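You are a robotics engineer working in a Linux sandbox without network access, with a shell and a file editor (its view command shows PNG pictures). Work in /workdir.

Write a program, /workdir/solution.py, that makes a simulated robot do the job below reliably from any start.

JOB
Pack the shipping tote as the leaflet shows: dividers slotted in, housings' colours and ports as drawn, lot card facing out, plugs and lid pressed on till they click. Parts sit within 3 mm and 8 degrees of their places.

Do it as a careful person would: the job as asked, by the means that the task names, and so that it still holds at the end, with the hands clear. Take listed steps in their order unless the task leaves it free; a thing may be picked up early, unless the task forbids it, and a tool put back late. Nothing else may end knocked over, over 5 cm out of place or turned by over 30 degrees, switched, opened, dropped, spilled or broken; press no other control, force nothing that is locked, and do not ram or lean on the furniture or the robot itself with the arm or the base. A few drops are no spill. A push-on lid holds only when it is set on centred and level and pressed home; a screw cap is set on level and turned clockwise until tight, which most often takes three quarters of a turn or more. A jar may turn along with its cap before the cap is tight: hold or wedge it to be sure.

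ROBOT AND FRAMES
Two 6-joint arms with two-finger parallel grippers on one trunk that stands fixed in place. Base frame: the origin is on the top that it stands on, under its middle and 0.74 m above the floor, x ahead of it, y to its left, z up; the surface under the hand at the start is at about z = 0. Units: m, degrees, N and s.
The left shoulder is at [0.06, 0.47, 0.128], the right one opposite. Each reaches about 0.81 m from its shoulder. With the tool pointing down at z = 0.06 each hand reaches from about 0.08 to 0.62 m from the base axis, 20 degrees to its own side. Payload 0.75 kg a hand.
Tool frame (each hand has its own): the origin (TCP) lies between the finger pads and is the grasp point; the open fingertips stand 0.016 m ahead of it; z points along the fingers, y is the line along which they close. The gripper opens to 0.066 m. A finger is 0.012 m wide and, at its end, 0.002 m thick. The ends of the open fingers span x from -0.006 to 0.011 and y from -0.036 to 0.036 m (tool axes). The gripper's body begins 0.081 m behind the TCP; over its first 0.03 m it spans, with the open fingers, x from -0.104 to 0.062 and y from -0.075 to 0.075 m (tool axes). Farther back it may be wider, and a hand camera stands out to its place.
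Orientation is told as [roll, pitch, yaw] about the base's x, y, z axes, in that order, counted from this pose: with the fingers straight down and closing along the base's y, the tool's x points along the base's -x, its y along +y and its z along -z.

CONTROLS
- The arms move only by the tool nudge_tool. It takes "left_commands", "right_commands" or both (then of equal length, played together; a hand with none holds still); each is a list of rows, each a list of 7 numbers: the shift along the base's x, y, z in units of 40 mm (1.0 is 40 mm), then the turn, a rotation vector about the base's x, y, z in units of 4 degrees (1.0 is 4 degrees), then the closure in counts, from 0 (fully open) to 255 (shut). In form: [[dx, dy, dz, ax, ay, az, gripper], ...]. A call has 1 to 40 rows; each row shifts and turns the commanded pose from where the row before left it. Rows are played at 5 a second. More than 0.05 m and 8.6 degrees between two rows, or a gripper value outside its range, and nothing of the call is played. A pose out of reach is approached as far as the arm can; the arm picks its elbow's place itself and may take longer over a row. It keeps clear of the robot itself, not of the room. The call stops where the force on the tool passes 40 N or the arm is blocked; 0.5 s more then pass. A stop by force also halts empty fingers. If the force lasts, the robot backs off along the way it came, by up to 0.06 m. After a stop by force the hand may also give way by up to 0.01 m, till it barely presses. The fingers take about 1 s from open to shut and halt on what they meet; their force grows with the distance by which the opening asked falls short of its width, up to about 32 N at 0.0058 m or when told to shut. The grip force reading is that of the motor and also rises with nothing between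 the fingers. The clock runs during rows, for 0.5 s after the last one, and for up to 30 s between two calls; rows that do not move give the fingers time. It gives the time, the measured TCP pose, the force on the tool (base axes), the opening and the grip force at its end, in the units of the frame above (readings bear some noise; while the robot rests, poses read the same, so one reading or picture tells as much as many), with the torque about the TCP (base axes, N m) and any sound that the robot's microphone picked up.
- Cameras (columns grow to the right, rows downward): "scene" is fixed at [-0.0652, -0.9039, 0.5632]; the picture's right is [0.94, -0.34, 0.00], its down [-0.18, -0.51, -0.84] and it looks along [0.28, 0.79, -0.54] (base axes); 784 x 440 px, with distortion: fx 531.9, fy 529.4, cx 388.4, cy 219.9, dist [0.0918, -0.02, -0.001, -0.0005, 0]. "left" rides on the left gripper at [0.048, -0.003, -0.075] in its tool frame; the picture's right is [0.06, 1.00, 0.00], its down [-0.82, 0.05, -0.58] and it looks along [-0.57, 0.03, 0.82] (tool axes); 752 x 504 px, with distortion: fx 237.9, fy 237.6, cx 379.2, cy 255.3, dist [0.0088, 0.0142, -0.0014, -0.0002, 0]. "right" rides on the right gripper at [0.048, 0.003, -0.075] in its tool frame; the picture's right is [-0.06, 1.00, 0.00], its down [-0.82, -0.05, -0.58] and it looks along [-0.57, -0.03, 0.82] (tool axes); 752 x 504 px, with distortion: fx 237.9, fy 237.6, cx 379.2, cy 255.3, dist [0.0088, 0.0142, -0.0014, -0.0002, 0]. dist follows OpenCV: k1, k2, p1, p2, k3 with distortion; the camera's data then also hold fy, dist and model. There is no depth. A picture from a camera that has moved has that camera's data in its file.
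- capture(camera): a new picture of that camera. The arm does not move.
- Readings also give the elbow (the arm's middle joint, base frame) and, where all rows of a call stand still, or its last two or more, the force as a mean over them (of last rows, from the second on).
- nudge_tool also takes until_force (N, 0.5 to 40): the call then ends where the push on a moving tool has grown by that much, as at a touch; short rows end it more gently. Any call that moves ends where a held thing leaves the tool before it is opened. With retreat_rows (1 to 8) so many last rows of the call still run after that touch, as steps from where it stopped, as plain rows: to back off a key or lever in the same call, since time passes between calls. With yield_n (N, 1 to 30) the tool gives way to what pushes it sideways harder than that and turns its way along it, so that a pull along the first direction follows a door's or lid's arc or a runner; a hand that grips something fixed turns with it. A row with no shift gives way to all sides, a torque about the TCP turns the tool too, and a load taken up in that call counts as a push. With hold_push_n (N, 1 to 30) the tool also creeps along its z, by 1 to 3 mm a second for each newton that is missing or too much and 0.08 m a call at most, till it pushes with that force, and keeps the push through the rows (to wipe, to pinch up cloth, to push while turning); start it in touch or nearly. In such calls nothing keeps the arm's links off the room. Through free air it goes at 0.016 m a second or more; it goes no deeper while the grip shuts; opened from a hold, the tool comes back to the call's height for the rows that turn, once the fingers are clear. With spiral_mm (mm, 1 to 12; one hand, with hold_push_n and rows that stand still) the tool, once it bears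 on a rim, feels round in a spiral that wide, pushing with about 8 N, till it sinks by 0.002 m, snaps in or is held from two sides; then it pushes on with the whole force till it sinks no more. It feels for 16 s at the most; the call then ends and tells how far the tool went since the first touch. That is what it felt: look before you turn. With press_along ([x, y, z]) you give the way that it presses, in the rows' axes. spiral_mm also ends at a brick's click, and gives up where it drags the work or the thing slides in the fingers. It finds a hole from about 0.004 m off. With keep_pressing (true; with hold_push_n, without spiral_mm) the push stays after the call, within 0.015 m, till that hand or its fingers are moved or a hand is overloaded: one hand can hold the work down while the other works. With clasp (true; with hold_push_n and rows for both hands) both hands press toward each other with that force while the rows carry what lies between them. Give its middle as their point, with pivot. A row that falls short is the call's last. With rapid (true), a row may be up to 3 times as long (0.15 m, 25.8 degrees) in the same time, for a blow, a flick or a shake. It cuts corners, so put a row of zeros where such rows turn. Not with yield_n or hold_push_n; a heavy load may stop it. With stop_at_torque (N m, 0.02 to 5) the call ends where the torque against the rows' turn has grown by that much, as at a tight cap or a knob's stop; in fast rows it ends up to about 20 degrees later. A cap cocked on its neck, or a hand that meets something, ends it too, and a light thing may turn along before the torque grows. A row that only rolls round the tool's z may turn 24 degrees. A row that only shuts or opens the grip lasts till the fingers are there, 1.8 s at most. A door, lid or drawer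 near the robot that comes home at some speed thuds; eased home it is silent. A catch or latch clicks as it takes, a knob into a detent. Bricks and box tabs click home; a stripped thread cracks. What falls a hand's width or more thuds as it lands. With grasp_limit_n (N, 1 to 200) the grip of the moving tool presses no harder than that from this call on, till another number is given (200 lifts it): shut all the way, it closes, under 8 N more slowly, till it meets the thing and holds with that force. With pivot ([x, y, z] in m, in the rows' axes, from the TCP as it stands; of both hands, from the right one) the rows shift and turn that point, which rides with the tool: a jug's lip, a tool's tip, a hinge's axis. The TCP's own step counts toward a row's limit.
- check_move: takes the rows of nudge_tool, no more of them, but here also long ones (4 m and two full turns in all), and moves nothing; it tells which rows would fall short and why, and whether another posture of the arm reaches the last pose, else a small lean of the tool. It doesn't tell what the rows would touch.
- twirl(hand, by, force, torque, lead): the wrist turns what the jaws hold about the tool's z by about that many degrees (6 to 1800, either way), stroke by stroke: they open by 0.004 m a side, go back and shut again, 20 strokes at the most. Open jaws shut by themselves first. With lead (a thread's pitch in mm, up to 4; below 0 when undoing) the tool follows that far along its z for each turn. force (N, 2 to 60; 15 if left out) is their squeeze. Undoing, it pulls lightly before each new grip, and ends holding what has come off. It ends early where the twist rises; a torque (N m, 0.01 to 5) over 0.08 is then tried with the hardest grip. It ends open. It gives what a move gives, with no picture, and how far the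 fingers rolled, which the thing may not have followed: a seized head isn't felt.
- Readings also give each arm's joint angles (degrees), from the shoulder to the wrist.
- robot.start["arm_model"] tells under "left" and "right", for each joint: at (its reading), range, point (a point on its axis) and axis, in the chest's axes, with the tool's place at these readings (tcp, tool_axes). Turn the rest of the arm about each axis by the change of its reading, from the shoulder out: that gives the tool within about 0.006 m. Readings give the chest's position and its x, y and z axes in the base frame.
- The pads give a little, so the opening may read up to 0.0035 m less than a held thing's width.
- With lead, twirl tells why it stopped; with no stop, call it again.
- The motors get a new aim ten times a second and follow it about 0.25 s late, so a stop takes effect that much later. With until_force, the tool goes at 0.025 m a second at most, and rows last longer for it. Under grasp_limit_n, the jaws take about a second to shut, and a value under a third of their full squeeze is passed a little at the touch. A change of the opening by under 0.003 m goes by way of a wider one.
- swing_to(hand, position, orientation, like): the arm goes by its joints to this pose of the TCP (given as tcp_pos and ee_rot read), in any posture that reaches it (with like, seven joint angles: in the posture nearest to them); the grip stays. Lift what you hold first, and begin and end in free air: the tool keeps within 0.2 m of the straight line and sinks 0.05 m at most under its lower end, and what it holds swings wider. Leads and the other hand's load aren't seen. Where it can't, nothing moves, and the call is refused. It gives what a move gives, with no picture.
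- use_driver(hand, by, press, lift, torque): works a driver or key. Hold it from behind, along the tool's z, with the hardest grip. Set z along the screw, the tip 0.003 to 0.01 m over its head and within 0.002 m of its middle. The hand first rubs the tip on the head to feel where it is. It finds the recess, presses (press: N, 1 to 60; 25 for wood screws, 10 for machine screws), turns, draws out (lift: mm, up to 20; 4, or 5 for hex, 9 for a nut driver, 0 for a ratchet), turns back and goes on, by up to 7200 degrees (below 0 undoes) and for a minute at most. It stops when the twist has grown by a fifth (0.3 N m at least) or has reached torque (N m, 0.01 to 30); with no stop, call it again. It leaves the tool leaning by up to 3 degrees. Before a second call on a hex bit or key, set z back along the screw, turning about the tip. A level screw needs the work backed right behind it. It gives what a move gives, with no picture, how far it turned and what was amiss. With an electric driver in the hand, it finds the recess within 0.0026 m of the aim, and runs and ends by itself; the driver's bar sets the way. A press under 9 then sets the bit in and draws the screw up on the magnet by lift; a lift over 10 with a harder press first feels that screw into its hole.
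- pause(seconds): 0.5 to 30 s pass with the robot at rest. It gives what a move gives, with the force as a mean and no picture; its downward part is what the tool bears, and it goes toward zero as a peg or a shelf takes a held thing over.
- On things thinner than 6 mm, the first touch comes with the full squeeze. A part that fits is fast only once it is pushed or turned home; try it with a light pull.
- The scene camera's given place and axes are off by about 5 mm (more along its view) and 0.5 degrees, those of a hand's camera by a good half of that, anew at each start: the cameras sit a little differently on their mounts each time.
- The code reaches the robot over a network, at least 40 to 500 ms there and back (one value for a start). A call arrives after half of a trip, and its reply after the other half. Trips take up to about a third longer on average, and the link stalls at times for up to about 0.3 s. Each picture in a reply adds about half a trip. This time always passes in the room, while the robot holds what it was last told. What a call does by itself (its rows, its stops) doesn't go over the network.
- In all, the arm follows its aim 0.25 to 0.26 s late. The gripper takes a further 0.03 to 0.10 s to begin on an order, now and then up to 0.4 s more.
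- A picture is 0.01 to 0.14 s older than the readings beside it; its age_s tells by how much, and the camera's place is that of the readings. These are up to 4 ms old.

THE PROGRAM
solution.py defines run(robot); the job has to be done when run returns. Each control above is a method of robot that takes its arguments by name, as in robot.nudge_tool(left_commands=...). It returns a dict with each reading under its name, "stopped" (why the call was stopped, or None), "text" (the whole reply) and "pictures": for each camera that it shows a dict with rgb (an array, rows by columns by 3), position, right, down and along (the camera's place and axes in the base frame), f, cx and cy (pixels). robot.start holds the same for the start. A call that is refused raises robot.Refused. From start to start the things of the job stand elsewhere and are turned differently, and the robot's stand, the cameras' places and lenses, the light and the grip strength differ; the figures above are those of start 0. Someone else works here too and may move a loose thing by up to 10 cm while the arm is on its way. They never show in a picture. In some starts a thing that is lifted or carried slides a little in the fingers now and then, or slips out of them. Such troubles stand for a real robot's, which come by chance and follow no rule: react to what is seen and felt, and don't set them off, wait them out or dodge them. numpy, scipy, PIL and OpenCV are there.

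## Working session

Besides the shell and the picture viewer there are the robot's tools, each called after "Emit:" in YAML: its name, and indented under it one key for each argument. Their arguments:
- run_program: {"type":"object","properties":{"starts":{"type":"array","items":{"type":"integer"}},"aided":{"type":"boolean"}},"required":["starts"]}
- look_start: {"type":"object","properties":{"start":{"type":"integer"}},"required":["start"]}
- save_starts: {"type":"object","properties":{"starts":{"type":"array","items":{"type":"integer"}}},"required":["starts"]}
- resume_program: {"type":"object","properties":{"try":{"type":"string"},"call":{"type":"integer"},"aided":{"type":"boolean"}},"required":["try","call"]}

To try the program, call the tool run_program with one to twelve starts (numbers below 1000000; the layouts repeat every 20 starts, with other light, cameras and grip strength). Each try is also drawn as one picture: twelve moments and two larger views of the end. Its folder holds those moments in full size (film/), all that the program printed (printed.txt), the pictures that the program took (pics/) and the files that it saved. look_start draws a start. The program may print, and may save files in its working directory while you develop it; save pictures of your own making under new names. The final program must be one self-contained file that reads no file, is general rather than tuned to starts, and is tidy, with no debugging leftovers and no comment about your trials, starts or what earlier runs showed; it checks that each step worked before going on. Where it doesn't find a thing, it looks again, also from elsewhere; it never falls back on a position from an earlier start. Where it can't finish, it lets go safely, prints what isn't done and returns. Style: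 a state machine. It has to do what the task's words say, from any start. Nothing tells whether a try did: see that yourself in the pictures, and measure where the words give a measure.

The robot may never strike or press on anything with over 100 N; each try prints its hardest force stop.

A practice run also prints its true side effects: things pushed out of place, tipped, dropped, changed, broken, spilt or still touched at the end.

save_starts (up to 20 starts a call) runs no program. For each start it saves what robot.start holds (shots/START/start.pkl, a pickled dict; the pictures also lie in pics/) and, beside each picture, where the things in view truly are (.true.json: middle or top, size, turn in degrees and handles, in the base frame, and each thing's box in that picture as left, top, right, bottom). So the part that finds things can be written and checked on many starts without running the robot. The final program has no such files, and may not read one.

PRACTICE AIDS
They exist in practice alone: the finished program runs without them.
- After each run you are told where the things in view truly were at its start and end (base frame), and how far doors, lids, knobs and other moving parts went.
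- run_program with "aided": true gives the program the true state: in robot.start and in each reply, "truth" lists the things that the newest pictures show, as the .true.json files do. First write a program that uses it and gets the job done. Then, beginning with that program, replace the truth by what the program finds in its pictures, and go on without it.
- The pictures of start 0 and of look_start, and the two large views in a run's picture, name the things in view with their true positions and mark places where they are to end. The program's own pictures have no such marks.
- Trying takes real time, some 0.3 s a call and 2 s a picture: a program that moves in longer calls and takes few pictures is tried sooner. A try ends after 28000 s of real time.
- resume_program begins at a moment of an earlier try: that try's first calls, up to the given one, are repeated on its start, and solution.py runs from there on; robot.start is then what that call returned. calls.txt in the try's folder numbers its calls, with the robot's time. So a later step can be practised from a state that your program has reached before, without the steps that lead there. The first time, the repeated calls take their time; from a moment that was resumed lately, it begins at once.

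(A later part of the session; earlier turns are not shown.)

View /workdir/v/m.png

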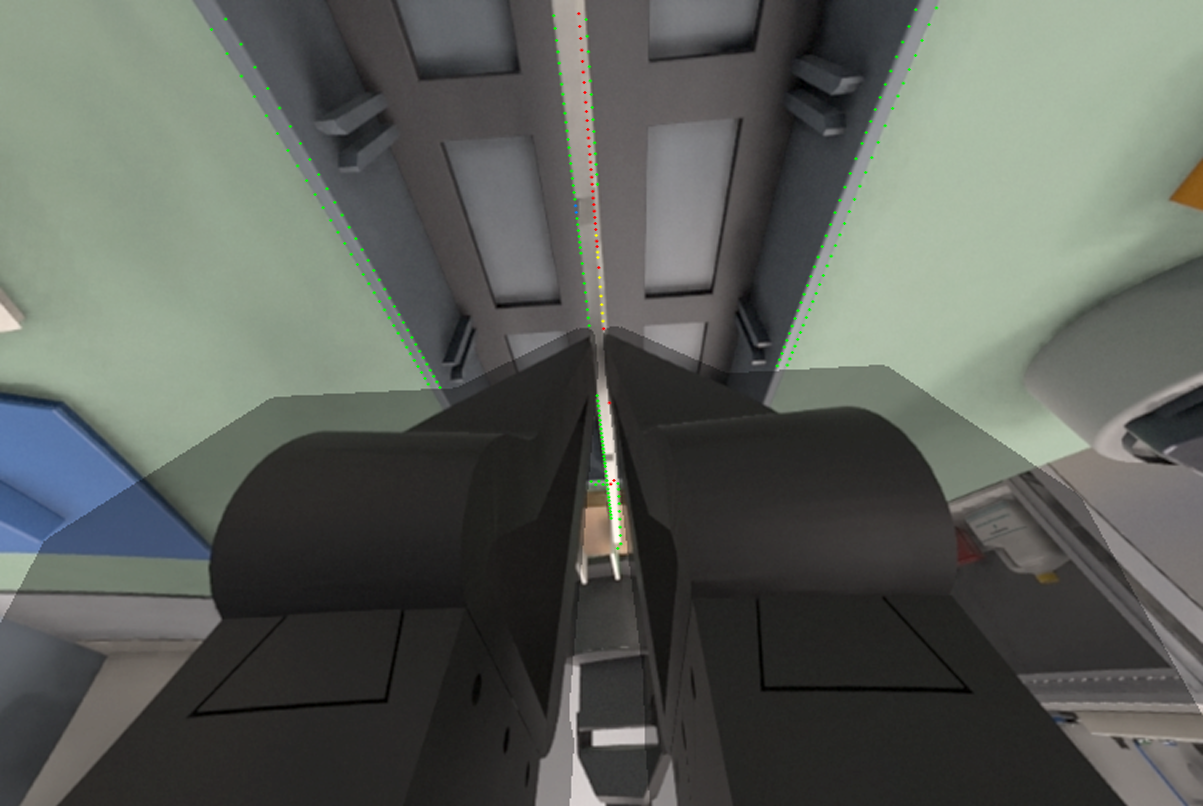

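```bash
cd /workdir && python3 - <<'E'
import sys,os;sys.path.insert(0,'dev')
from rp import *
def relt(tr,name):
    T=[t for t in tr if 'ship' in t['name']];D=[t for t in tr if name in t['name']]
    if not T or not D: return
    T=T[0];a=np.radians(T['yaw']);R=np.array([[np.cos(a),np.sin(a)],[-np.sin(a),np.cos(a)]])
    return [(np.round(R@(np.array(d['centre'])-T['centre'])[:2]*1e3-(0,8.9),1),d['centre'][2],d['yaw']-T['yaw']) for d in D],T
for r in sorted(os.listdir('runs')):
    if r[:3]>='016' and os.path.exists(f'runs/{r}/rec.pkl'):
        L=recs(r)
        for l in L[::-1]:
            x=relt(l[2].get('truth',[]),'long')
            if x:
                if abs(x[0][0][1]-.025)<.002: print(r,x[0],x[1]['yaw'],x[1].get('size'))
                break
L=recs('019_start1')
for n in (97,100,104,107,108,112,122,125,129,152): print(n,relt(L[n][2]['truth'],'long')[0])
print(relt(L[n][2]['truth'],'long')[1])
E
```

```text
016_start0 [(array([-0.1, -0.7]), 0.025, 0.0)] -77.0 [0.232, 0.154, 0.05]
016_start1 [(array([ 0.8, -1.3]), 0.025, -180.0)] 119.0 [0.232, 0.154, 0.05]
016_start2 [(array([-0.1,  0.2]), 0.025, 0.0)] -84.0 [0.232, 0.154, 0.05]
016_start5 [(array([ 0.7, -0.9]), 0.025, -180.0)] 95.0 [0.232, 0.154, 0.05]
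016_start6 [(array([ -0.7, -10.8]), 0.025, -5.0)] -70.0 [0.232, 0.154, 0.05]
018_start0 [(array([ 0. , -0.8]), 0.025, 0.0)] -97.0 [0.232, 0.154, 0.05]
018_start2 [(array([-0.1,  0.2]), 0.025, 0.0)] -84.0 [0.232, 0.154, 0.05]
018_start4 [(array([-0.8, -0.9]), 0.025, -180.0)] 77.0 [0.232, 0.154, 0.05]
019_start0 [(array([-0.1,  0.2]), 0.025, 0.0)] -97.0 [0.232, 0.154, 0.05]
019_start2 [(array([-1.2,  0.2]), 0.025, 0.0)] -85.0 [0.232, 0.154, 0.05]
019_start4 [(array([0.1, 0.3]), 0.025, -180.0)] 78.0 [0.232, 0.154, 0.05]
019_start6 [(array([ 1.4, -0.5]), 0.025, 0.0)] -101.0 [0.232, 0.154, 0.05]
97 [(array([0.5, 0. ]), 0.07, -180.0)]
100 [(array([-2.1,  1.5]), 0.069, -180.0)]
104 [(array([-0.6,  4.1]), 0.059, -180.0)]
107 [(array([-0.7,  1.9]), 0.058, -180.0)]
108 [(array([-0.7,  1.9]), 0.055, -181.0)]
112 [(array([0.2, 1.4]), 0.053, -180.0)]
122 [(array([-0.9,  5.5]), 0.058, -179.0)]
125 [(array([-0.3,  5. ]), 0.056, -179.0)]
129 [(array([-0.3,  5. ]), 0.055, -179.0)]
152 [(array([-2.6,  0.7]), 0.045, -181.0)]
{'name': 'shipping tote', 'centre': [0.288, 0.066, 0.025], 'size': [0.232, 0.154, 0.05], 'yaw': 120.0, 'tilt': 0, 'foot_top_z': [0.0, 0.05]}
```

```bash
cd /workdir && rm -f v/m.png; python3 - <<'E'
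import sys;sys.path.insert(0,'dev')
from rp import *
m=loadrun('019_start1');m.KEEP=lambda n:n in(98,99)
p=replay(m,'019_start1',99);a=p.scene.arms[1];T=p.scene.tote
print(m.rel(None,a),m.apply(m.inverse(T),m.VIEWS[99].eye)*1e3,m.apply(m.inverse(T),m.VIEWS[98].eye)*1e3,T[:3,3],m.heading(T)*57.3)
ims=[]
for n in (98,99):
    v=m.VIEWS[n];s=2.5;im=show(m,v,[m.Thing(m.TOTE,T),a.held.within(a.tool)],s,dim=False)
    for x in m.POCKETS:
        for y in (-33,33):
            b=m.Block((x*1e3-31,x*1e3+31),(y-15,y+15),(9,9))
            for q in v.project(m.apply(T,b.skeleton(.005))): cv2.circle(im,tuple((((q+.5)*s-.5)*16).astype(int).tolist()),20,(255,0,255),-1,cv2.LINE_AA,4)
    ims.append(im[0:850,600:1250] if n==99 else im[100:950,550:1300])
cv2.imwrite('v/m.png',np.hstack(ims))
E
```

```text
[ 1.5  0.6 46.9  0.3  0.8 -0.2] [-64.5   4.5 155.2] [ 151.9 -134.6  212.5] [0.3 0.1 0. ] 120.5719841719958
```

View /workdir/v/m.png

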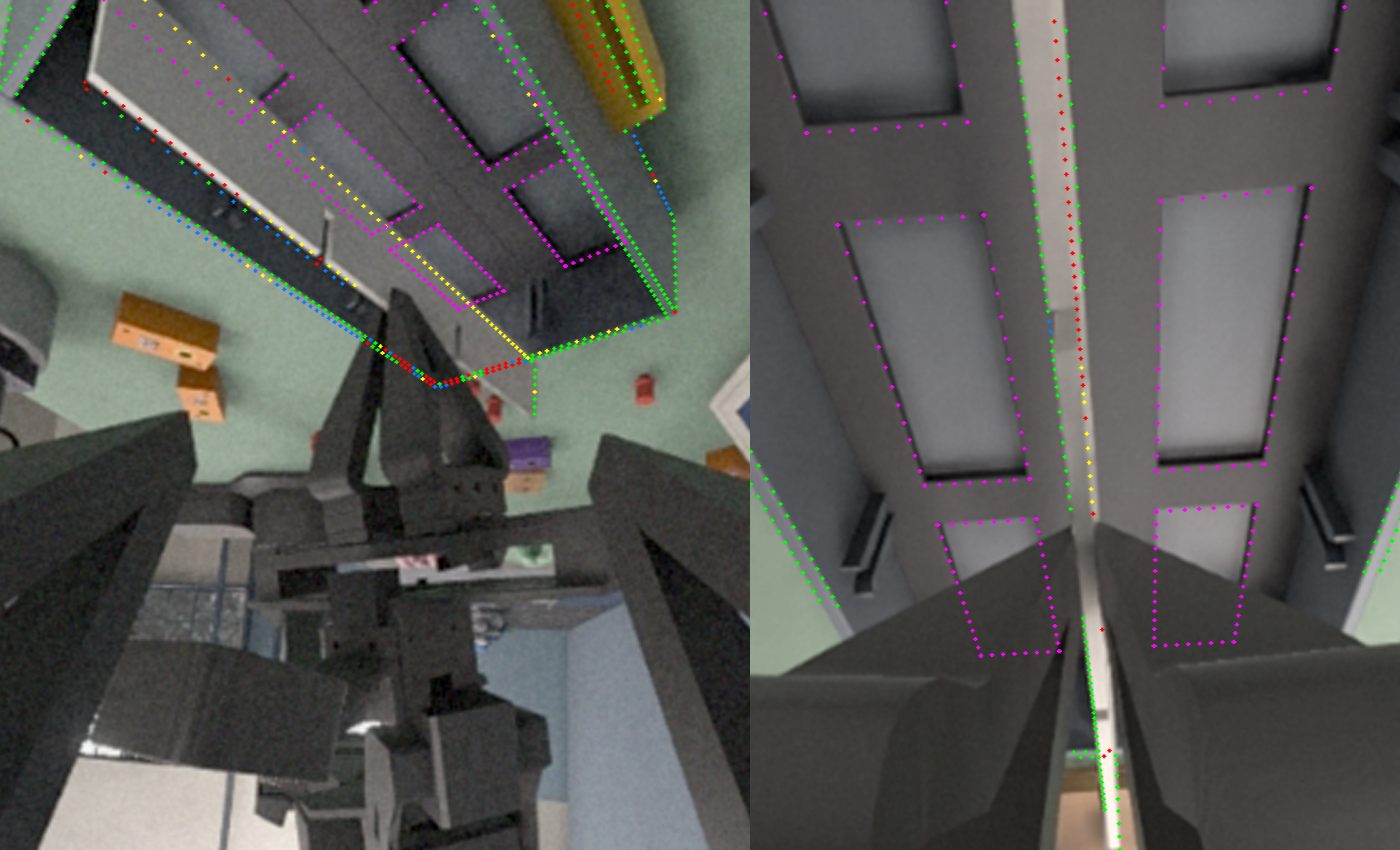

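```bash
cd /workdir && python3 - <<'E'
import sys;sys.path.insert(0,'dev')
from rp import *
from core import *
np.set_printoptions(precision=2,suppress=True,linewidth=200)
def tp(r,n): return frame(Rotation.from_euler("xyz", r[f"{n}_ee_rot"], degrees=True).as_matrix(), r[f"{n}_tcp_pos"]) @ DOWNWARD
L=recs('019_start1');nm='right'
M=inverse(tp(L[0][2],nm))@camera_pose(L[0][2]['pictures'][nm])
for n in range(93,113):
    r=L[n][2];o=[n,L[n][0][:3]]
    if f'{nm}_tcp_pos' in r: o+=[tp(r,nm)[:3,3]*1e3,backward(SHOULDERS[nm],tp(r,nm))/DEG]
    if nm in r['pictures']: P=camera_pose(r['pictures'][nm])@inverse(M);o+=['cam',P[:3,3]*1e3,backward(SHOULDERS[nm],P)/DEG]
    print(*o,truth(L,n,'long'))
E
```

```text
93 nud [274.8  68.9 104. ] [ 63.5   45.86  43.67  14.05  84.31 -59.8 ] long [273  71  81] y-59 t2 z[65 97]
94 nud [275.2  69.2 103.8] [ 63.48  46.02  43.42  14.05  84.41 -59.8 ] long [274  71  81] y-59 t2 z[65 97]
95 cap long [274  71  81] y-59 t2 z[65 97]
96 cap cam [273.24  67.22 104.06] [ 63.61  45.03  45.18  13.94  83.56 -59.82] long [274  71  81] y-59 t2 z[65 97]
97 nud [278.4  68.9  92.7] [ 63.72  45.64  46.05  12.52  81.47 -59.58] long [277  71  70] y-60 t1 z[52 88]
98 cap long [277  71  70] y-60 t1 z[52 88]
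99 cap cam [276.19  67.03  93.36] [ 63.86  44.71  47.65  12.45  80.73 -59.56] long [277  71  70] y-60 t1 z[52 88]
100 nud [277.5  65.6  92.4] [ 63.51  43.47  50.26  13.06  78.48 -60.71] long [277  68  69] y-60 t0 z[53 85]
101 nud [277.3  65.8  93. ] [ 63.44  43.47  50.2   13.37  78.54 -74.54] long [278  69  70] y-47 t4 z[54 87]
102 nud [277.6  64.6  86.8] [ 63.33  43.86  50.63  13.47  78.29 -74.96] long [278  68  64] y-46 t3 z[47 80]
103 nud [277.7  64.2  85.7] [ 63.29  43.89  50.78  13.51  78.22 -75.04] long [278  67  62] y-46 t3 z[46 79]
104 nud [276.6  64.9  82.5] [ 63.44  44.14  50.92  13.45  77.94 -60.38] long [275  67  59] y-60 t1 z[43 76]
105 cap long [275  67  59] y-60 t1 z[43 76]
106 cap cam [274.36  62.82  82.56] [ 63.59  43.35  52.33  13.35  77.34 -60.36] long [275  67  59] y-60 t1 z[43 76]
107 nud [278.   66.3  80.6] [ 63.66  44.18  51.14  12.64  77.08 -60.92] long [277  68  58] y-60 t1 z[41 75]
108 nud [277.6  64.   78.4] [ 63.67  44.18  51.48  12.41  77.34 -60.16] long [277  66  55] y-61 t1 z[37 73]
109 nud [277.6  64.9  85.7] [ 63.67  43.48  51.45  12.52  77.31 -60.12] long [277  67  63] y-60 t1 z[46 80]
110 nud [277.7  64.4  81.7] [ 63.59  43.49  52.22  12.71  76.58 -61.08] long [277  67  59] y-60 t1 z[42 76]
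111 nud [277.7  63.5  79.3] [ 63.56  43.83  52.    12.66  76.98 -60.84] long [277  66  56] y-60 t1 z[39 74]
112 nud [278.5  64.1  76.4] [ 63.52  44.5   51.28  12.62  77.37 -60.76] long [277  66  53] y-60 t1 z[35 71]
```

```bash
cd /workdir && cat > dev/h2.py <<'E'
import sys;sys.path.insert(0,'dev')
from rp import *
from core import *
np.set_printoptions(precision=2,suppress=True,linewidth=200)
def tp(r,n): return frame(Rotation.from_euler("xyz", r[f"{n}_ee_rot"], degrees=True).as_matrix(), r[f"{n}_tcp_pos"]) @ DOWNWARD
U=np.array([1e3,1e3,1e3,57.3,57.3,57.3])
for run in sys.argv[1:]:
  L=recs(run)
  for nm in ('left','right'):
    M=inverse(tp(L[0][2],nm))@camera_pose(L[0][2]['pictures'][nm]);last=L[0][2];A=[];B=[];Rs=[]
    for m,k,r in L[1:]:
        if f'{nm}_tcp_pos' in r: last=r
        if nm in r['pictures']:
            P=camera_pose(r['pictures'][nm])@inverse(M);T=tp(last,nm)
            A.append(as_step(inverse(T)@P)*U);B.append(difference(P,T)*U);Rs.append(T[:3,:3])
    A,B=np.array(A),np.array(B)
    X=np.vstack([np.c_[np.eye(3),R] for R in Rs]);c=np.linalg.lstsq(X,B[:,:3].ravel(),rcond=None)[0]
    print(run,nm[0],'tool',A.mean(0),A.std(0),'fit',c,'res %.2f'%(X@c-B[:,:3].ravel()).std(),M[:3,3]*1e3)
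E
python3 dev/h2.py 019_start{0,1,2,3,4,6} 016_start1 016_start5; python3 -c "
import sys;sys.path.insert(0,'dev')
from rp import *
L=recs('019_start1');print({k:v for k,v in L[99][2].items() if k not in('truth',)})"
```

```text
019_start0 l tool [ 0.16 -0.38  0.21 -0.02  0.05  0.01] [0.29 0.27 0.19 0.04 0.03 0.04] fit [-0.05  0.51  0.37  0.05 -0.75  0.59] res 0.17 [ 47.65  -2.07 -75.73]
019_start0 r tool [-0.26 -0.08  0.17  0.01  0.05 -0.04] [0.67 0.54 0.43 0.03 0.04 0.05] fit [ 0.1   1.55  0.58  0.04 -1.38  0.54] res 0.18 [ 47.61   4.28 -75.74]
019_start1 l tool [-0.24  0.24  0.33 -0.    0.08 -0.  ] [0.38 0.37 0.28 0.04 0.06 0.04] fit [-0.   -0.64  0.44  0.06  0.61  0.62] res 0.16 [ 47.61  -3.42 -75.67]
019_start1 r tool [ 0.59  1.53 -0.45  0.05  0.04 -0.01] [0.43 0.99 0.33 0.04 0.04 0.03] fit [-0.4  -1.64  0.91 -0.43  1.69  0.75] res 0.18 [ 48.06   1.14 -75.7 ]
019_start2 l tool [ 0.21 -0.14  0.13  0.03  0.04 -0.03] [0.23 0.38 0.2  0.05 0.05 0.03] fit [ 0.47 -0.34  0.32  0.62  0.04  0.41] res 0.17 [ 47.05  -2.94 -75.63]
019_start2 r tool [ 0.26 -0.03  0.03  0.03  0.03  0.01] [0.55 0.25 0.3  0.04 0.04 0.04] fit [ 1.03 -1.25  0.91  1.05  1.21  1.  ] res 0.19 [ 46.07   1.59 -75.03]
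019_start3 l tool [-0.46  0.12  0.08  0.02 -0.07 -0.02] [0.44 0.21 0.42 0.05 0.04 0.03] fit [-0.51 -0.28  0.41 -0.46  0.53  0.35] res 0.23 [ 47.97  -3.42 -75.65]
019_start3 r tool [-0.84  0.6  -0.38  0.    0.01 -0.01] [0.76 1.07 0.45 0.04 0.04 0.03] fit [-1.62 -0.49  0.6  -1.39  0.47  0.64] res 0.16 [ 48.95   2.36 -75.9 ]
019_start4 l tool [ 0.2  -0.2   0.17 -0.02  0.06  0.04] [0.42 0.3  0.23 0.06 0.05 0.04] fit [ 0.15  0.6   0.32  0.14 -0.6   0.49] res 0.18 [ 47.54  -2.26 -75.63]
019_start4 r tool [-0.15 -0.94  0.28  0.06 -0.01 -0.  ] [0.58 1.06 0.54 0.05 0.03 0.04] fit [ 0.77  1.54  0.75  0.9  -1.75  0.6 ] res 0.17 [ 46.75   4.52 -75.84]
019_start6 l tool [-0.22  0.03  0.08  0.06 -0.03 -0.02] [0.24 0.26 0.17 0.05 0.04 0.03] fit [-0.33  0.3   0.26 -0.43 -0.22  0.38] res 0.16 [ 48.02  -2.71 -75.61]
019_start6 r tool [-0.58 -0.01  0.03  0.01 -0.02 -0.05] [0.59 0.27 0.29 0.05 0.04 0.03] fit [-0.69  0.98  0.44 -0.6  -1.04  0.42] res 0.16 [ 48.21   3.89 -75.75]
016_start1 l tool [-0.06  0.2   0.12  0.01  0.07 -0.01] [0.33 0.41 0.25 0.04 0.07 0.03] fit [ 0.03 -0.59  0.26  0.07  0.56  0.35] res 0.20 [ 47.61  -3.42 -75.67]
016_start1 r tool [ 0.27  1.69 -0.81  0.04  0.04  0.  ] [0.33 0.93 0.41 0.03 0.05 0.04] fit [-0.43 -1.6   0.76 -0.38  1.76  0.55] res 0.18 [ 48.06   1.14 -75.7 ]
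016_start5 l tool [ 0.08 -0.12 -0.01  0.04 -0.01 -0.  ] [0.28 0.14 0.18 0.04 0.05 0.04] fit [-0.29 -0.21  0.11  0.06  0.14  0.11] res 0.16 [ 47.45  -3.11 -75.44]
016_start5 r tool [-1.15  0.71 -0.06  0.07 -0.02 -0.02] [0.71 0.64 0.31 0.07 0.07 0.03] fit [-0.88 -0.63  0.46 -1.3   0.56  0.57] res 0.16 [ 48.75   2.2  -75.62]
{'stopped': None, 'text': 'taken', 'taken': '', 'pictures': {'right': {'position': array([0.3104, 0.0116, 0.155 ]), 'right': array([-0.8748, -0.4839,  0.0238]), 'down': array([-0.2999,  0.5794,  0.7579]), 'along': array([-0.3805,  0.6559, -0.6519]), 'f': 237.9, 'cx': 379.2, 'cy': 255.3, 'fy': 237.6, 'dist': array([ 0.0088,  0.0142, -0.0014, -0.0002,  0.    ]), 'model': 'radial', 'age_s': 0.02}}}
```

```bash
cd /workdir && python3 - <<'E'
from ed import *
sub('70_','''        """A new picture, whose camera pose also brings the arm's readings up to date."""
''','','''        arm.q = backward(arm.shoulder, camera_pose(picture) @ inverse(arm.given_mount))
''','')
E
cat > dev/h3.py <<'E'
import sys,os;sys.path.insert(0,'dev')
from rp import *
from core import *
np.set_printoptions(precision=0,suppress=True,linewidth=200)
def tp(r,n): return frame(Rotation.from_euler("xyz", r[f"{n}_ee_rot"], degrees=True).as_matrix(), r[f"{n}_tcp_pos"]) @ DOWNWARD
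for run in sorted(os.listdir('runs')):
  if not os.path.exists(f'runs/{run}/rec.pkl') or run<sys.argv[1]: continue
  for n,(m,k,r) in enumerate(recs(run)):
    t=r.get('text','')
    if 'out of reach' in t:
        l=[x for x in t.split('\n') if 'out of reach' in x][0];nm=l.split()[0];T=tp(r,nm);P=apply(T,HAND_POINTS)
        d=length((P-SHOULDERS[nm])[:,:2]);i=d.argmin()
        print(run,n,nm[0],T[:3,3]*1e3,backward(SHOULDERS[nm],T)/DEG,'own %.0f z%.0f'%(d[i]*1e3,P[i,2]*1e3),'pole %.0f'%(1e3*length(P[:,:2]).min()),l[l.index('(')+8:][-55:])
E
python3 dev/h3.py 010
```

```text
015_start0 105 l [255.  31. 274.] [-65.  40.  19.  -5. 125. -67.] own 409 z360 pole 200  is at the shoulder); short by 0.006 m and 3.0 degrees)
015_start0 140 l [255.  28. 276.] [-65.  41.  17.  -4. 125. -63.] own 411 z361 pole 199  is at the shoulder); short by 0.006 m and 4.0 degrees)
015_start2 395 r [  29. -473.  239.] [-135.  -69.  130.   -6.  113.   48.] own 5 z304 pole 394 se from this posture; short by 0.004 m and 2.0 degrees)
015_start3 115 l [341.  62. 261.] [-55.  44.  13.  -2. 125. -49.] own 430 z344 pole 287  is at the shoulder); short by 0.012 m and 7.0 degrees)
015_start3 219 l [346.  58. 261.] [-54.  43.  15.  -4. 122. -45.] own 435 z341 pole 292 the arm is stretched; short by 0.004 m and 2.0 degrees)
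016_start0 439 r [ 212. -486.   84.] [ 10. -31. 148. -13.  68. -82.] own 79 z163 pole 378 eet the robot's body; short by 0.015 m and 0.0 degrees)
016_start0 445 r [ 214. -485.   81.] [  8. -33. 150. -12.  65. -83.] own 77 z157 pole 380 meet the robot's body; short by 0.01 m and 1.0 degrees)
016_start0 452 r [ 213. -487.   75.] [  8. -31. 150. -12.  64. -84.] own 79 z154 pole 382 eet the robot's body; short by 0.017 m and 1.0 degrees)
016_start0 455 r [ 212. -486.   55.] [  8. -29. 153. -13.  59. -82.] own 77 z133 pole 380 eet the robot's body; short by 0.005 m and 1.0 degrees)
016_start0 456 r [ 212. -487.   55.] [  8. -29. 153. -13.  59. -82.] own 77 z133 pole 380 eet the robot's body; short by 0.005 m and 1.0 degrees)
016_start0 457 r [ 212. -487.   55.] [  8. -29. 153. -13.  59. -82.] own 77 z133 pole 380 eet the robot's body; short by 0.006 m and 0.0 degrees)
019_start0 243 l [207. 439.  89.] [  4. -27. 145. -13.  73. -49.] own 86 z176 pole 444 eet the robot's body; short by 0.005 m and 0.0 degrees)
019_start2 359 l [ 93. 568. 109.] [ 70. -16. 140.   1.  94. -18.] own 95 z203 pole 566 eet the robot's body; short by 0.017 m and 7.0 degrees)
019_start3 101 r [316.  76. 143.] [ 63.  58.  11.   6. 100. 149.] own 462 z273 pole 246 the arm is stretched; short by 0.003 m and 4.0 degrees)
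019_start6 281 l [ 76. 568. 105.] [ 95. -11. 140.  -7.  96.  -9.] own 100 z199 pole 573 eet the robot's body; short by 0.011 m and 6.0 degrees)
```

```bash
cd /workdir && for s in 0:194:430 2:127:360 4:230:317 6:191:300; do IFS=: read a b c <<<$s; echo "== $a"; ./lg 019_start$a $b $c | grep -E "remember (shor|lot|long)|EXAM|CHOOSE|NOTE|measure|PRINT" | sed 's/remember //; s/FALLEN/F/; s/unsure/?/' | awk '{printf "%s; ", $0}' | cut -c1-1700; echo; done
```

```text
== 0
194 PRINT insert: the short divider slipped out of the fingers; 202 shor(246,64,22 y-40 F) ?; 202 EXAMINE [243.2 4.6 84.2] shor(246,64,22 y-40 F); 204 lot (135,335,23 y95) ?; 206 lot (135,335,23 y95) ?; 208 lot (135,335,23 y95) ?; 210 lot (135,335,23 y95) ?; 210 lot (134,331,24 y93) ?; 212 lot (135,335,23 y95) ; 214 lot (134,331,24 y-90) ; 224 lot (133,332,25 y93) ?; 228 lot (136,332,24 y97) ; 230 lot (137,330,25 y90 F) ?; 242 shor(197,421,14 y55) ; 242 CHOOSE t=399 shor(197,421,14 y55) [38. 0.] left cost 1.8 lean 15 ; 243 PRINT pick: the left arm was stopped: it fell short; 245 CHOOSE t=407 shor(197,421,14 y55) [38. 0.] left cost 1.8 lean 15 ; 247 measure left 0.00 0 [0. 0. 0. 0. 0. 0.] FAIL; 251 lot (133,331,24 y94) ?; 259 lot (137,330,25 y89) ?; 263 lot (134,331,24 y93) ?; 269 lot (134,331,25 y-85) ; 273 lot (134,331,24 y92) ?; 295 lot (134,331,24 y93) ?; 328 lot (34,-527,19 y-15) ; 334 lot (124,-584,20 y0) ?; 336 lot (124,-584,20 y0) ?; 362 lot (87,-587,20 y-177) ?; 379 lot (134,331,25 y94) ?; 400 lot (134,332,26 y94) ?; 402 lot (134,332,26 y94) ?; 404 lot (134,332,26 y94) ; 406 lot (133,331,25 y-88) ; 416 lot (101,548,20 y-171) ; 416 lot (135,332,24 y91 F) ; 418 lot (133,323,25 y94) ?; 420 lot (135,331,24 y92) ; 422 shor(201,430,15 y57) ; 422 CHOOSE t=763 shor(201,430,15 y57) [38. 0.] left cost 1.5 lean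 15 ; 424 measure left 0.00 0 [0. 0. 0. 0. 0. 0.] FAIL; 426 PRINT Not done: short divider, lot card; 

== 2
127 PRINT insert: the short divider slipped out of the fingers; 137 EXAMINE [304.9 193.8 87.4] False; 145 shor(240,64,18 y-86) ; 145 EXAMINE [301.1 109.6 0. ] shor(240,64,18 y-86); 145 NOTE drag [-0.9 15. ]; 147 measure left 0.58 25 [0.8 0.1 0.2 0. 0. 0.1] FAIL; 153 shor(237,72,23 y95) ; 153 EXAMINE [240.3 64.2 18.3] shor(237,72,23 y95); 153 CHOOSE t=240 shor(237,72,23 y95) [-38. 0.] left cost 2.3 lean 0 ; 155 measure left 0.56 23 [ 0. -0.2 0. 0.1 -0. -0.3] ; 157 measure left 0.44 23 [ 0.2 -1.3 -0.1 0.4 0.1 -1.5] FAIL; 160 lot (264,372,25 y93) ?; 162 lot (264,363,25 y96) ?; 174 lot (264,364,25 y96) ?; 182 lot (265,364,24 y97) ?; 184 lot (264,363,25 y96) ?; 188 lot (265,364,24 y-80) ; 192 shor(56,545,15 y17) ; 192 lot (265,364,24 y-79) ; 196 EXAMINE [ 56.6 545.7 16. ] False; 196 NOTE noplan; 200 lot (264,364,24 y96) ?; 211 lot (125,-418,20 y130) ; 211 lot (134,-597,20 y0) ?; 260 lot (264,362,24 y96) ?; 266 lot (264,364,25 y96) ?; 278 lot (264,363,25 y96) ?; 282 lot (267,364,24 y-89) ; 288 lot (268,364,24 y-87) ; 294 lot (267,365,24 y101 F) ?; 298 lot (270,364,24 y88 F) ?; 304 lot (266,363,25 y93) ?; 306 lot (264,364,25 y96) ?; 312 lot (269,363,25 y89 F) ?; 318 lot (270,365,24 y86 F) ?; 358 shor(47,545,16 y17) ; 358 lot (266,365,25 y-88) ; 358 NOTE drag [-14.9 47.7]; 359 PRINT drag: the left arm was stopped: it fell short; 360 PRINT Not done: short divider, short divider, lot card; 

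== 4
235 lot (205,337,25 y76) ?; 237 lot (205,337,25 y76) ?; 239 lot (205,337,25 y76) ?; 241 lot (205,337,25 y76) ?; 243 lot (205,337,25 y76) ?; 246 lot (205,337,25 y76) ?; 249 lot (205,337,25 y76) ?; 251 lot (205,337,25 y76) ?; 253 lot (205,337,25 y76) ?; 255 lot (205,337,25 y76) ?; 255 lot (206,338,24 y75) ?; 257 lot (205,337,25 y76) ?; 259 lot (205,337,25 y76) ?; 261 lot (205,337,25 y76) ?; 263 lot (205,337,25 y76 F) ; 263 NOTE drag [-30.3 7.5]; 265 measure left 0.85 34 [-0.4 1.1 -0.9 0.4 0.2 0. ] ; 267 measure left 0.94 47 [-0.3 0.1 0.3 0.4 0.6 -0.2] ; 279 lot (198,335,21 y75) ?; 279 EXAMINE [175.2 344.5 21.9] lot (198,335,21 y75); 281 lot (198,335,21 y75) ?; 281 lot (195,335,25 y75) ?; 283 lot (198,335,21 y75) ?; 285 lot (198,335,21 y75) ?; 287 lot (198,335,21 y75 F) ; 287 NOTE drag [-30.2 8.1]; 289 measure left 0.71 27 [-0.7 0.4 -0. -0. 0.1 -0.7] ; 291 measure left 0.82 32 [ 0.5 0.5 0.6 -0. 0.1 -0.1] ; 293 PRINT drag: the left arm was stopped: stopped in row 6 (left hand): the force on the tool passed its limit at 44 N (the readings are from after th; 295 NOTE drag [-30.3 7.6]; 297 measure left 0.56 20 [ 0.8 1.6 0.1 -0. 0.3 -3.3] ; 299 measure left 0.42 11 [ 0.2 -0.6 -0. 0. -0. 0.2] FAIL; 305 lot (204,336,21 y-105) ; 305 EXAMINE [201.1 335.1 21.2] lot (204,336,21 y-105); 305 CHOOSE t=552 lot (204,336,21 y-105) [ 0. -80.2] left cost 2.0 lean 15 ; 307 measure left 0.85 23 [-0.6 -1. -0.1 0.3 -0.2 0.3] ; 309 measure left 0.98 56 [-0.2 0.1 0.3 0.4 -0.1 0.2] ; 315 NOTE drop 0.5; 316 PRINT insert: the lot card slipped out of the fingers; 317 PRINT leave: the lot card slipped out of the fingers; 317 PRINT Not done: lot card; 

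== 6
213 lot (124,291,24 y104) ?; 215 lot (124,291,24 y104) ?; 217 lot (124,291,24 y104) ?; 219 lot (124,291,24 y104) ?; 221 lot (124,291,24 y104) ?; 223 lot (124,291,24 y104) ?; 225 lot (124,291,24 y104) ?; 227 lot (124,291,24 y104) ?; 229 lot (124,291,24 y104) ?; 237 lot (118,286,25 y102) ?; 239 lot (118,286,25 y102) ?; 241 lot (118,286,25 y102) ?; 241 lot (119,286,24 y101) ?; 243 lot (118,286,25 y102) ?; 245 lot (118,286,25 y102 F) ; 265 shor(337,493,3 y144 F) ?; 274 lot (120,290,24 y101) ?; 278 lot (119,286,24 y102) ?; 280 shor(59,558,16 y21) ; 280 lot (120,283,25 y105) ?; 280 NOTE drag [-5.6 13.9]; 281 PRINT drag: the left arm was stopped: it fell short; 283 NOTE drag [-5.6 13.9]; 285 measure left 0.01 1 [-0.8 11.5 -0. 0.2 -0. -5.8] FAIL; 291 EXAMINE [ 59.8 558.9 16.1] False; 297 lot (118,287,25 y-77) ; 
```

```bash
cd /workdir && cat > dev/h4.py <<'E'
import sys;sys.path.insert(0,'dev')
from rp import *
# collect card sightings
out=[]
for run,n in [a.split(':') for a in sys.argv[1:]]:
    m=loadrun(run);m.KEEP=lambda n:False;f=m.faced
    def g(views,t):
        r=f(views,t)
        if t.shape is m.CARD and len(views)==1 and 0.25<t.middle[1]<0.42:
            v=views[0];out.append((run,v.n,v.pose.copy(),t.pose.copy(),v.table_colour))
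        return r
    m.faced=g;replay(m,run,int(n))
pickle.dump(out,open('v/cards.pkl','wb'));print(len(out))
E
python3 dev/h4.py 019_start4:263 019_start0:232 019_start6:246
cat > dev/h5.py <<'E'
import sys;sys.path.insert(0,'dev')
from rp import *
from core import *
C=pickle.load(open('v/cards.pkl','rb'));R={};ims=[];lab=[];seen=set()
for run,n,vp,tp,tc in C:
    if (run,n) in seen: continue
    seen.add((run,n));L=R.setdefault(run,recs(run));p=dict(list(L[n][2]['pictures'].values())[0])
    F=[f for f in picfiles(run) if '/000_' not in f];p['rgb']=cv2.imread(F[sum(l[0]=='capture' for l in L[:n])])[:,:,::-1]
    v=View(p,vp,tc);t=Thing(CARD,tp);mid=CARD.body.middle
    if not t.upright: t.pose=tp@shift(*mid)@turn_x(np.pi)@shift(*-mid)
    c=[contrast(v,Thing(CARD,t.pose@shift(*mid)@u@shift(*-mid))) for u in (np.eye(4),turn_z(np.pi),turn_x(np.pi),turn_y(np.pi))]
    c=[x for x in c if x is not None]
    if not c: continue
    px=v.project(t.corners);s=3;im=cv2.resize(gam(np.ascontiguousarray(p['rgb'][:,:,::-1])),None,fx=s,fy=s,interpolation=cv2.INTER_CUBIC)
    for q in px: cv2.circle(im,tuple(((q+.5)*s).astype(int).tolist()),2,(0,0,255),-1)
    ims.append(cv2.getRectSubPix(im,(210,170),tuple(((px.mean(0)+.5)*s).tolist())));lab.append(run[-1]+':%d '%n+' '.join('%d'%(x*100) for x in c))
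k=max(len(ims)//28,1);mont(ims[::k][:30],6,'v/m.png',1,lab[::k][:30]);print(len(ims))
E
rm -f v/m.png; python3 dev/h5.py
```

```text
59
6
```

View /workdir/v/m.png

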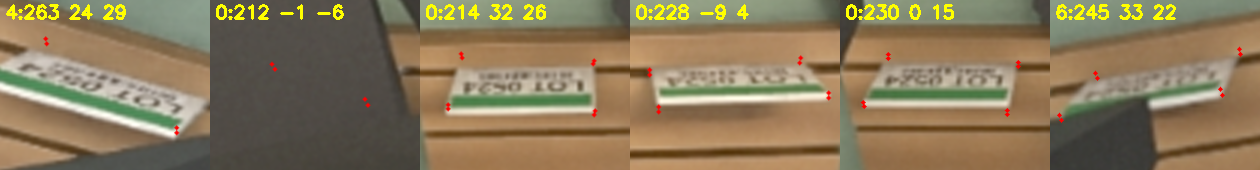

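```bash
cd /workdir && python3 - <<'E'
import sys;sys.path.insert(0,'dev')
from rp import *
from core import *
np.set_printoptions(precision=2,suppress=True,linewidth=200)
def tp(r,n): return frame(Rotation.from_euler("xyz", r[f"{n}_ee_rot"], degrees=True).as_matrix(), r[f"{n}_tcp_pos"]) @ DOWNWARD
for run in ('019_start1','019_start3','019_start4'):
  L=recs(run)
  for nm in ('left','right'):
    R=[r for m,k,r in L if f'{nm}_tcp_pos' in r];key=[k for k in R[0] if k.startswith(nm) and 'joint' in k][0]
    J=np.array([r[key] for r in R])[:,[0,1,3,4,5,6]];Q=np.array([backward(SHOULDERS[nm],tp(r,nm))/DEG for r in R])
    s=np.sign((J*Q).sum(0));D=np.array([difference(tp(r,nm),forward(SHOULDERS[nm],j*s*DEG))[:3]*1e3 for r,j in zip(R,J)])
    print(run,nm,s,D.mean(0),D.std(0))
print(key)
E
```

```text
019_start1 left [-1.  1.  1. -1.  1. -1.] [-0.    0.02  0.01] [0.26 0.19 0.26]
019_start1 right [1. 1. 1. 1. 1. 1.] [ 0.03  0.03 -0.04] [0.24 0.2  0.32]
019_start3 left [-1.  1.  1. -1.  1. -1.] [ 0.02 -0.03  0.04] [0.25 0.21 0.29]
019_start3 right [1. 1. 1. 1. 1. 1.] [ 0.05  0.05 -0.02] [0.21 0.22 0.32]
019_start4 left [-1.  1.  1. -1.  1. -1.] [ 0.06 -0.06 -0.01] [0.24 0.23 0.25]
019_start4 right [1. 1. 1. 1. 1. 1.] [0.05 0.02 0.04] [0.22 0.21 0.24]
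right_joint angles
```

```bash
cd /workdir && python3 - <<'E'
import sys,os,re;sys.path.insert(0,'dev')
from rp import *
# force traces of plate seatings
for run in sorted(os.listdir('runs')):
    if run<'018': continue
    L=open(f'runs/{run}/log.txt').read().split('\n');cur=[];name=''
    for l in L:
        if 'CHOOSE' in l: name=l.split()[3][:4]
        if ' held ' in l: cur=[]
        m=re.search(r'at \[(.*?)\] F \[(.*?)\](.*)',l)
        if m: cur.append('%.0f/%.1f%s'%(float(m[1].split()[2]),float(m[2].split()[2]),'P'*('push' in m[3])))
        if 'SEAT' in l: print(run[2]+run[-1],name,l.split()[2][0],*cur[-6:])
E
rm -f v/m.png; python3 - <<'E'
import sys;sys.path.insert(0,'/workdir/dev')
from rp import *
mont([pic('019_start0',242),pic('019_start2',192),pic('019_start0',202),pic('019_start2',155)],2,'/workdir/v/m.png',.8)
E
```

```text
80 long T 35/0.4 34/0.5 33/0.9 28/1.1 -1/4.1P -1/0.9
82 long T 36/0.0 32/0.6 27/0.9 1/4.6P 2/0.0
82 shor F 37/0.3 37/0.5 30/-0.1 30/-0.7 30/1.7 30/-0.2
82 shor T 34/-0.9 35/-0.2 32/1.1 28/1.1 0/5.2P 1/0.8
84 long T 36/0.1 31/0.4 27/0.5 -0/5.0P -0/1.7
84 shor T 35/0.0 35/0.6 32/0.0 29/0.5 1/3.7P 1/1.8
90 long T 35/-1.2 35/-1.1 31/0.5 27/0.3 -0/3.6P 0/1.8
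90 shor T 36/0.4 35/0.5 30/-0.5 29/0.1 1/4.5P 1/-0.1
91 long F 40/0.2 36/0.5 33/0.0 30/1.6 30/1.3 30/0.9
91 long F 34/0.0 33/1.2 32/2.9 29/4.1 24/6.1P 24/-1.4
91 long F 31/4.2 30/3.9 27/2.4 23/6.6P 18/8.0P 18/3.3
92 long T 37/-0.5 36/0.2 31/1.5 28/0.9 1/3.9P 1/0.6
93 long F 39/0.3 32/0.8 31/1.9 28/3.9 20/6.0P 20/-0.2
93 long F 37/4.5 33/5.3 30/5.9 28/7.7 28/7.2P 31/-0.7
93 long F 38/4.1 37/5.7 31/4.7 30/6.8 35/-0.1
93 long F 41/21.1 39/5.8P 42/0.0
93 long F 40/6.5 41/5.5P 44/-1.2
94 long T 35/0.2 36/-0.8 37/-1.0 30/0.0 0/3.8P 0/1.5
94 shor T 38/-0.6 37/0.3 31/2.0 28/1.5 0/2.9P 0/1.2
94 shor T 36/-0.6 33/0.4 30/2.2 28/0.5 -0/4.1P 1/-0.7
96 long T 36/-0.6 37/-2.2 35/1.4 28/1.0 1/4.6P 1/0.5
96 shor F 40/5.0 36/8.4 36/0.4
96 shor F 38/7.8 38/4.8
96 shor F 38/7.5 35/5.5P 36/0.4
96 shor T 37/-0.4 37/1.6 32/0.2 27/-0.1 3/6.9P 3/-0.2
```

View /workdir/v/m.png

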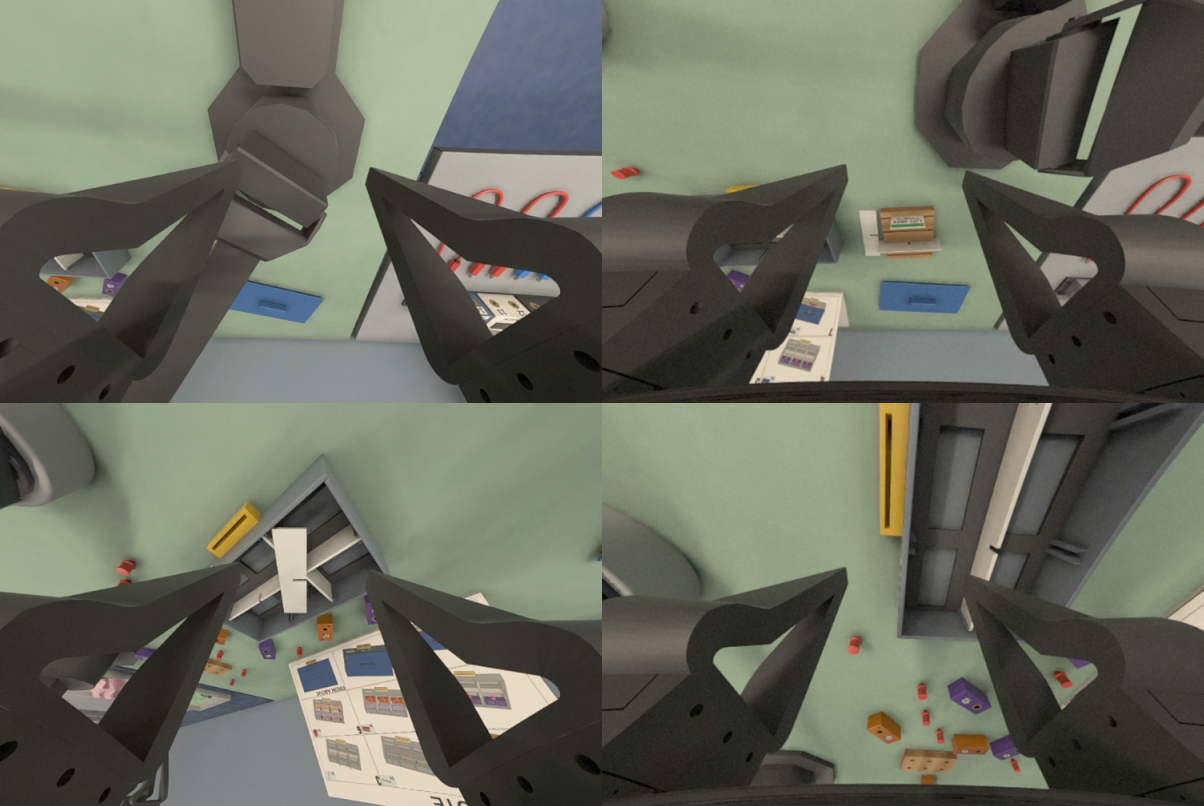

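```bash
cd /workdir && cat > dev/x7.py <<'E'
def main(robot):
    sc=Scene(robot);rng=np.random.default_rng(0);out=[]
    arm=sc.arms[1]
    while len(out)<700:
        r,a,z=rng.uniform(.11,.27),rng.uniform(-.5,1.2),rng.choice([.015,.07,rng.uniform(.015,.25)])
        P=standing(arm.shoulder[0]+r*np.cos(a),arm.shoulder[1]+r*np.sin(a),rng.uniform(-np.pi,np.pi),z)@turn_y(rng.choice([0,rng.uniform(-.7,.7)]))@DOWNWARD
        q=backward(arm.shoulder,P)
        if not arm.allows(q) or length((apply(P,HAND_POINTS)-arm.shoulder)[:,:2]).min()>.125 or length((apply(P,HAND_POINTS)-arm.shoulder)[:,:2]).min()<.06: continue
        mid=backward(arm.shoulder,shift(.12*np.cos(a),.12*np.sin(a),0)@P)
        way=[forward(arm.shoulder,x) for x in list(np.linspace(arm.q,mid,5))+[q]]
        rows=[np.r_[difference(b,c)/np.r_[[.04]*3,[4*DEG]*3],0].tolist() for c,b in zip(way,way[1:])]
        try: t=robot.r.check_move(right_commands=rows)['text']
        except robot.Refused as e: t='REF '+str(e)
        out.append((q,t))
    _pk.dump(out,open('chk.pkl','wb'))
E
python3 build.py dev/wrap.py dev/x7.py
```

```text
(no output)
```

Emit:
run_program:
  starts: [0]
  aided: true

```text
start 0: the program ran to its end; ended at 121 s after 700 calls; force stops 0; side effects: none; picture: runs/020_start0/film.png
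truly, at the start (base frame, m): shipping tote middle [0.234, 0.033, 0.025], turned -97.0 degrees; long divider middle [0.235, 0.339, 0.021], turned -86.0 degrees; short divider middle [0.201, 0.336, 0.021], turned -86.0 degrees; short divider middle [0.167, 0.334, 0.021], turned -86.0 degrees; lot card middle [0.133, 0.331, 0.025], turned -86.0 degrees; valve housing middle [0.399, 0.082, 0.011], turned 151.0 degrees; valve housing middle [0.183, -0.396, 0.011], turned -156.0 degrees; valve housing middle [0.362, -0.169, 0.011], turned -44.0 degrees; valve housing middle [0.218, -0.501, 0.011], turned 100.0 degrees; valve housing middle [0.386, -0.016, 0.011], turned -40.0 degrees; valve housing middle [0.241, -0.197, 0.011], turned -161.0 degrees; port plug middle [0.09, -0.103, 0.011], turned -152.0 degrees; port plug middle [0.297, -0.277, 0.011], turned -121.0 degrees; port plug middle [0.401, -0.343, 0.011], turned 80.0 degrees; port plug middle [0.42, -0.124, 0.011], turned 31.0 degrees; port plug middle [0.42, -0.451, 0.011], turned 146.0 degrees
truly, at the end (base frame, m): shipping tote middle [0.234, 0.033, 0.025], turned -97.0 degrees; long divider middle [0.235, 0.339, 0.021], turned -86.0 degrees; short divider middle [0.201, 0.336, 0.021], turned -86.0 degrees; short divider middle [0.167, 0.334, 0.021], turned -86.0 degrees; lot card middle [0.133, 0.331, 0.025], turned -86.0 degrees; valve housing middle [0.399, 0.082, 0.011], turned 151.0 degrees; valve housing middle [0.183, -0.396, 0.011], turned -156.0 degrees; valve housing middle [0.362, -0.169, 0.011], turned -44.0 degrees; valve housing middle [0.218, -0.501, 0.011], turned 100.0 degrees; valve housing middle [0.386, -0.016, 0.011], turned -40.0 degrees; valve housing middle [0.241, -0.197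, 0.011], turned -161.0 degrees; port plug middle [0.09, -0.103, 0.011], turned -152.0 degrees; port plug middle [0.297, -0.277, 0.011], turned -121.0 degrees; port plug middle [0.401, -0.343, 0.011], turned 80.0 degrees; port plug middle [0.42, -0.124, 0.011], turned 31.0 degrees; port plug middle [0.42, -0.451, 0.011], turned 146.0 degrees
```

```bash
cd /workdir && python3 - <<'E'
import sys,collections;sys.path.insert(0,'dev')
from rp import *
from core import *
D=pickle.load(open('runs/020_start0/chk.pkl','rb'))
for t,c in collections.Counter(re.sub(r'[-\d.]+','#',t)[:150] for q,t in D).most_common(6): print(c,repr(t))
S=SHOULDERS['right'];bad=np.array(["robot's body" in t for q,t in D]);ok=np.array(['short' not in t for q,t in D]);print(bad.sum(),ok.sum())
def dist(P,f,lo,hi,ax):
    d=P-S;s=np.clip(d@ax,lo,hi);return length(d-s[:,None]*ax)
F=[links(S,q) for q,t in D]
for name,pts in [('all',HAND_POINTS)]+[(i,s.skeleton(.03)) for i,s in enumerate(HAND_SOLIDS)]:
  for kind in ('base','upper'):
    d=np.array([(dist(apply(f[-1],pts),f,-.128,0,UP) if kind=='base' else dist(apply(f[-1],pts),f,0.0,.25,f[1][:3,2])).min() for f in F])*1e3
    print(name,kind,' '.join('%d:%d/%d'%(a,(bad&(d>=a)&(d<a+10)).sum(),((bad|ok)&(d>=a)&(d<a+10)).sum()) for a in range(50,140,10)))
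E
```

```text
530 'every row is in reach'
170 "right hand would fall short: row # (row #: the arm would meet the robot's body; short by # m and # degrees; no clear posture reaches the last pose fro"
170 530
all base 50:0/0 60:56/67 70:43/68 80:35/83 90:22/93 100:8/100 110:6/93 120:0/68 130:0/18
all upper 50:0/0 60:51/63 70:51/79 80:37/90 90:19/99 100:6/103 110:6/102 120:0/74 130:0/19
0 base 50:0/0 60:41/41 70:35/44 80:35/58 90:26/73 100:13/84 110:10/77 120:3/67 130:7/35
0 upper 50:0/0 60:36/36 70:39/48 80:33/59 90:29/79 100:11/79 110:13/86 120:3/75 130:4/40
1 base 50:0/0 60:11/12 70:12/16 80:17/27 90:15/31 100:13/28 110:19/54 120:14/37 130:12/32
1 upper 50:0/0 60:10/11 70:13/17 80:17/26 90:10/27 100:15/30 110:18/54 120:17/43 130:12/31
2 base 50:0/0 60:5/15 70:1/13 80:4/21 90:4/22 100:5/25 110:19/41 120:11/43 130:10/34
2 upper 50:0/0 60:6/17 70:3/18 80:6/27 90:3/27 100:7/33 110:15/40 120:9/38 130:11/39
3 base 50:0/0 60:0/0 70:0/0 80:9/9 90:28/29 100:41/48 110:34/56 120:29/71 130:19/85
3 upper 50:0/0 60:0/0 70:1/1 80:10/10 90:26/28 100:41/50 110:37/64 120:30/72 130:18/94
```

```bash
cd /workdir && python3 - <<'E'
import sys,collections;sys.path.insert(0,'dev')
from rp import *
from core import *
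D=pickle.load(open('runs/020_start0/chk.pkl','rb'))
S=SHOULDERS['right'];bad=np.array(["robot's body" in t for q,t in D]);F=[links(S,q) for q,t in D];Q=np.array([q for q,t in D])/DEG
T=np.array([f[-1] for f in F]);res=[]
def best(d):
    o=np.argsort(d);e=np.cumsum(~bad[o])+(bad.sum()-np.cumsum(bad[o]));return e.min(),d[o][e.argmin()],d[bad].max(),d[~bad].min()
print('q3',best(-Q[:,2]))
for z0,z1,x,y,h in product((-.2,-.16,-.12,-.1),(-.1,-.08,-.05,-.02,0.01),(0,-.01,.01),(0,.02,.04,.06),(0,.03,.06,.1,.2)):
    pts=np.array([(0,0,z) for z in np.linspace(z0,z1,8)]+[(x,y,-.095),(x,-y,-.095)])
    P=np.einsum('nij,kj->nki',T[:,:3,:3],pts)+T[:,None,:3,3]-S
    d=np.hypot(length(P[...,:2]),np.maximum(P[...,2]-h,0)).min(1);res.append((*np.round(best(d),3),z0,z1,x,y,h))
for r in sorted(res)[:5]: print(*r)
E
```

```text
q3 (np.int64(102), np.float64(-153.95271029777854), np.float64(-139.99946934582644), np.float64(-164.12662874079857))
57.0 0.142 0.17 0.12 -0.2 -0.02 0 0.02 0
57.0 0.142 0.17 0.12 -0.16 -0.02 0 0.02 0
58.0 0.131 0.163 0.11 -0.2 0.01 0.01 0.04 0
59.0 0.131 0.163 0.11 -0.16 0.01 0.01 0.04 0
59.0 0.142 0.178 0.12 -0.12 -0.02 0 0.02 0
```

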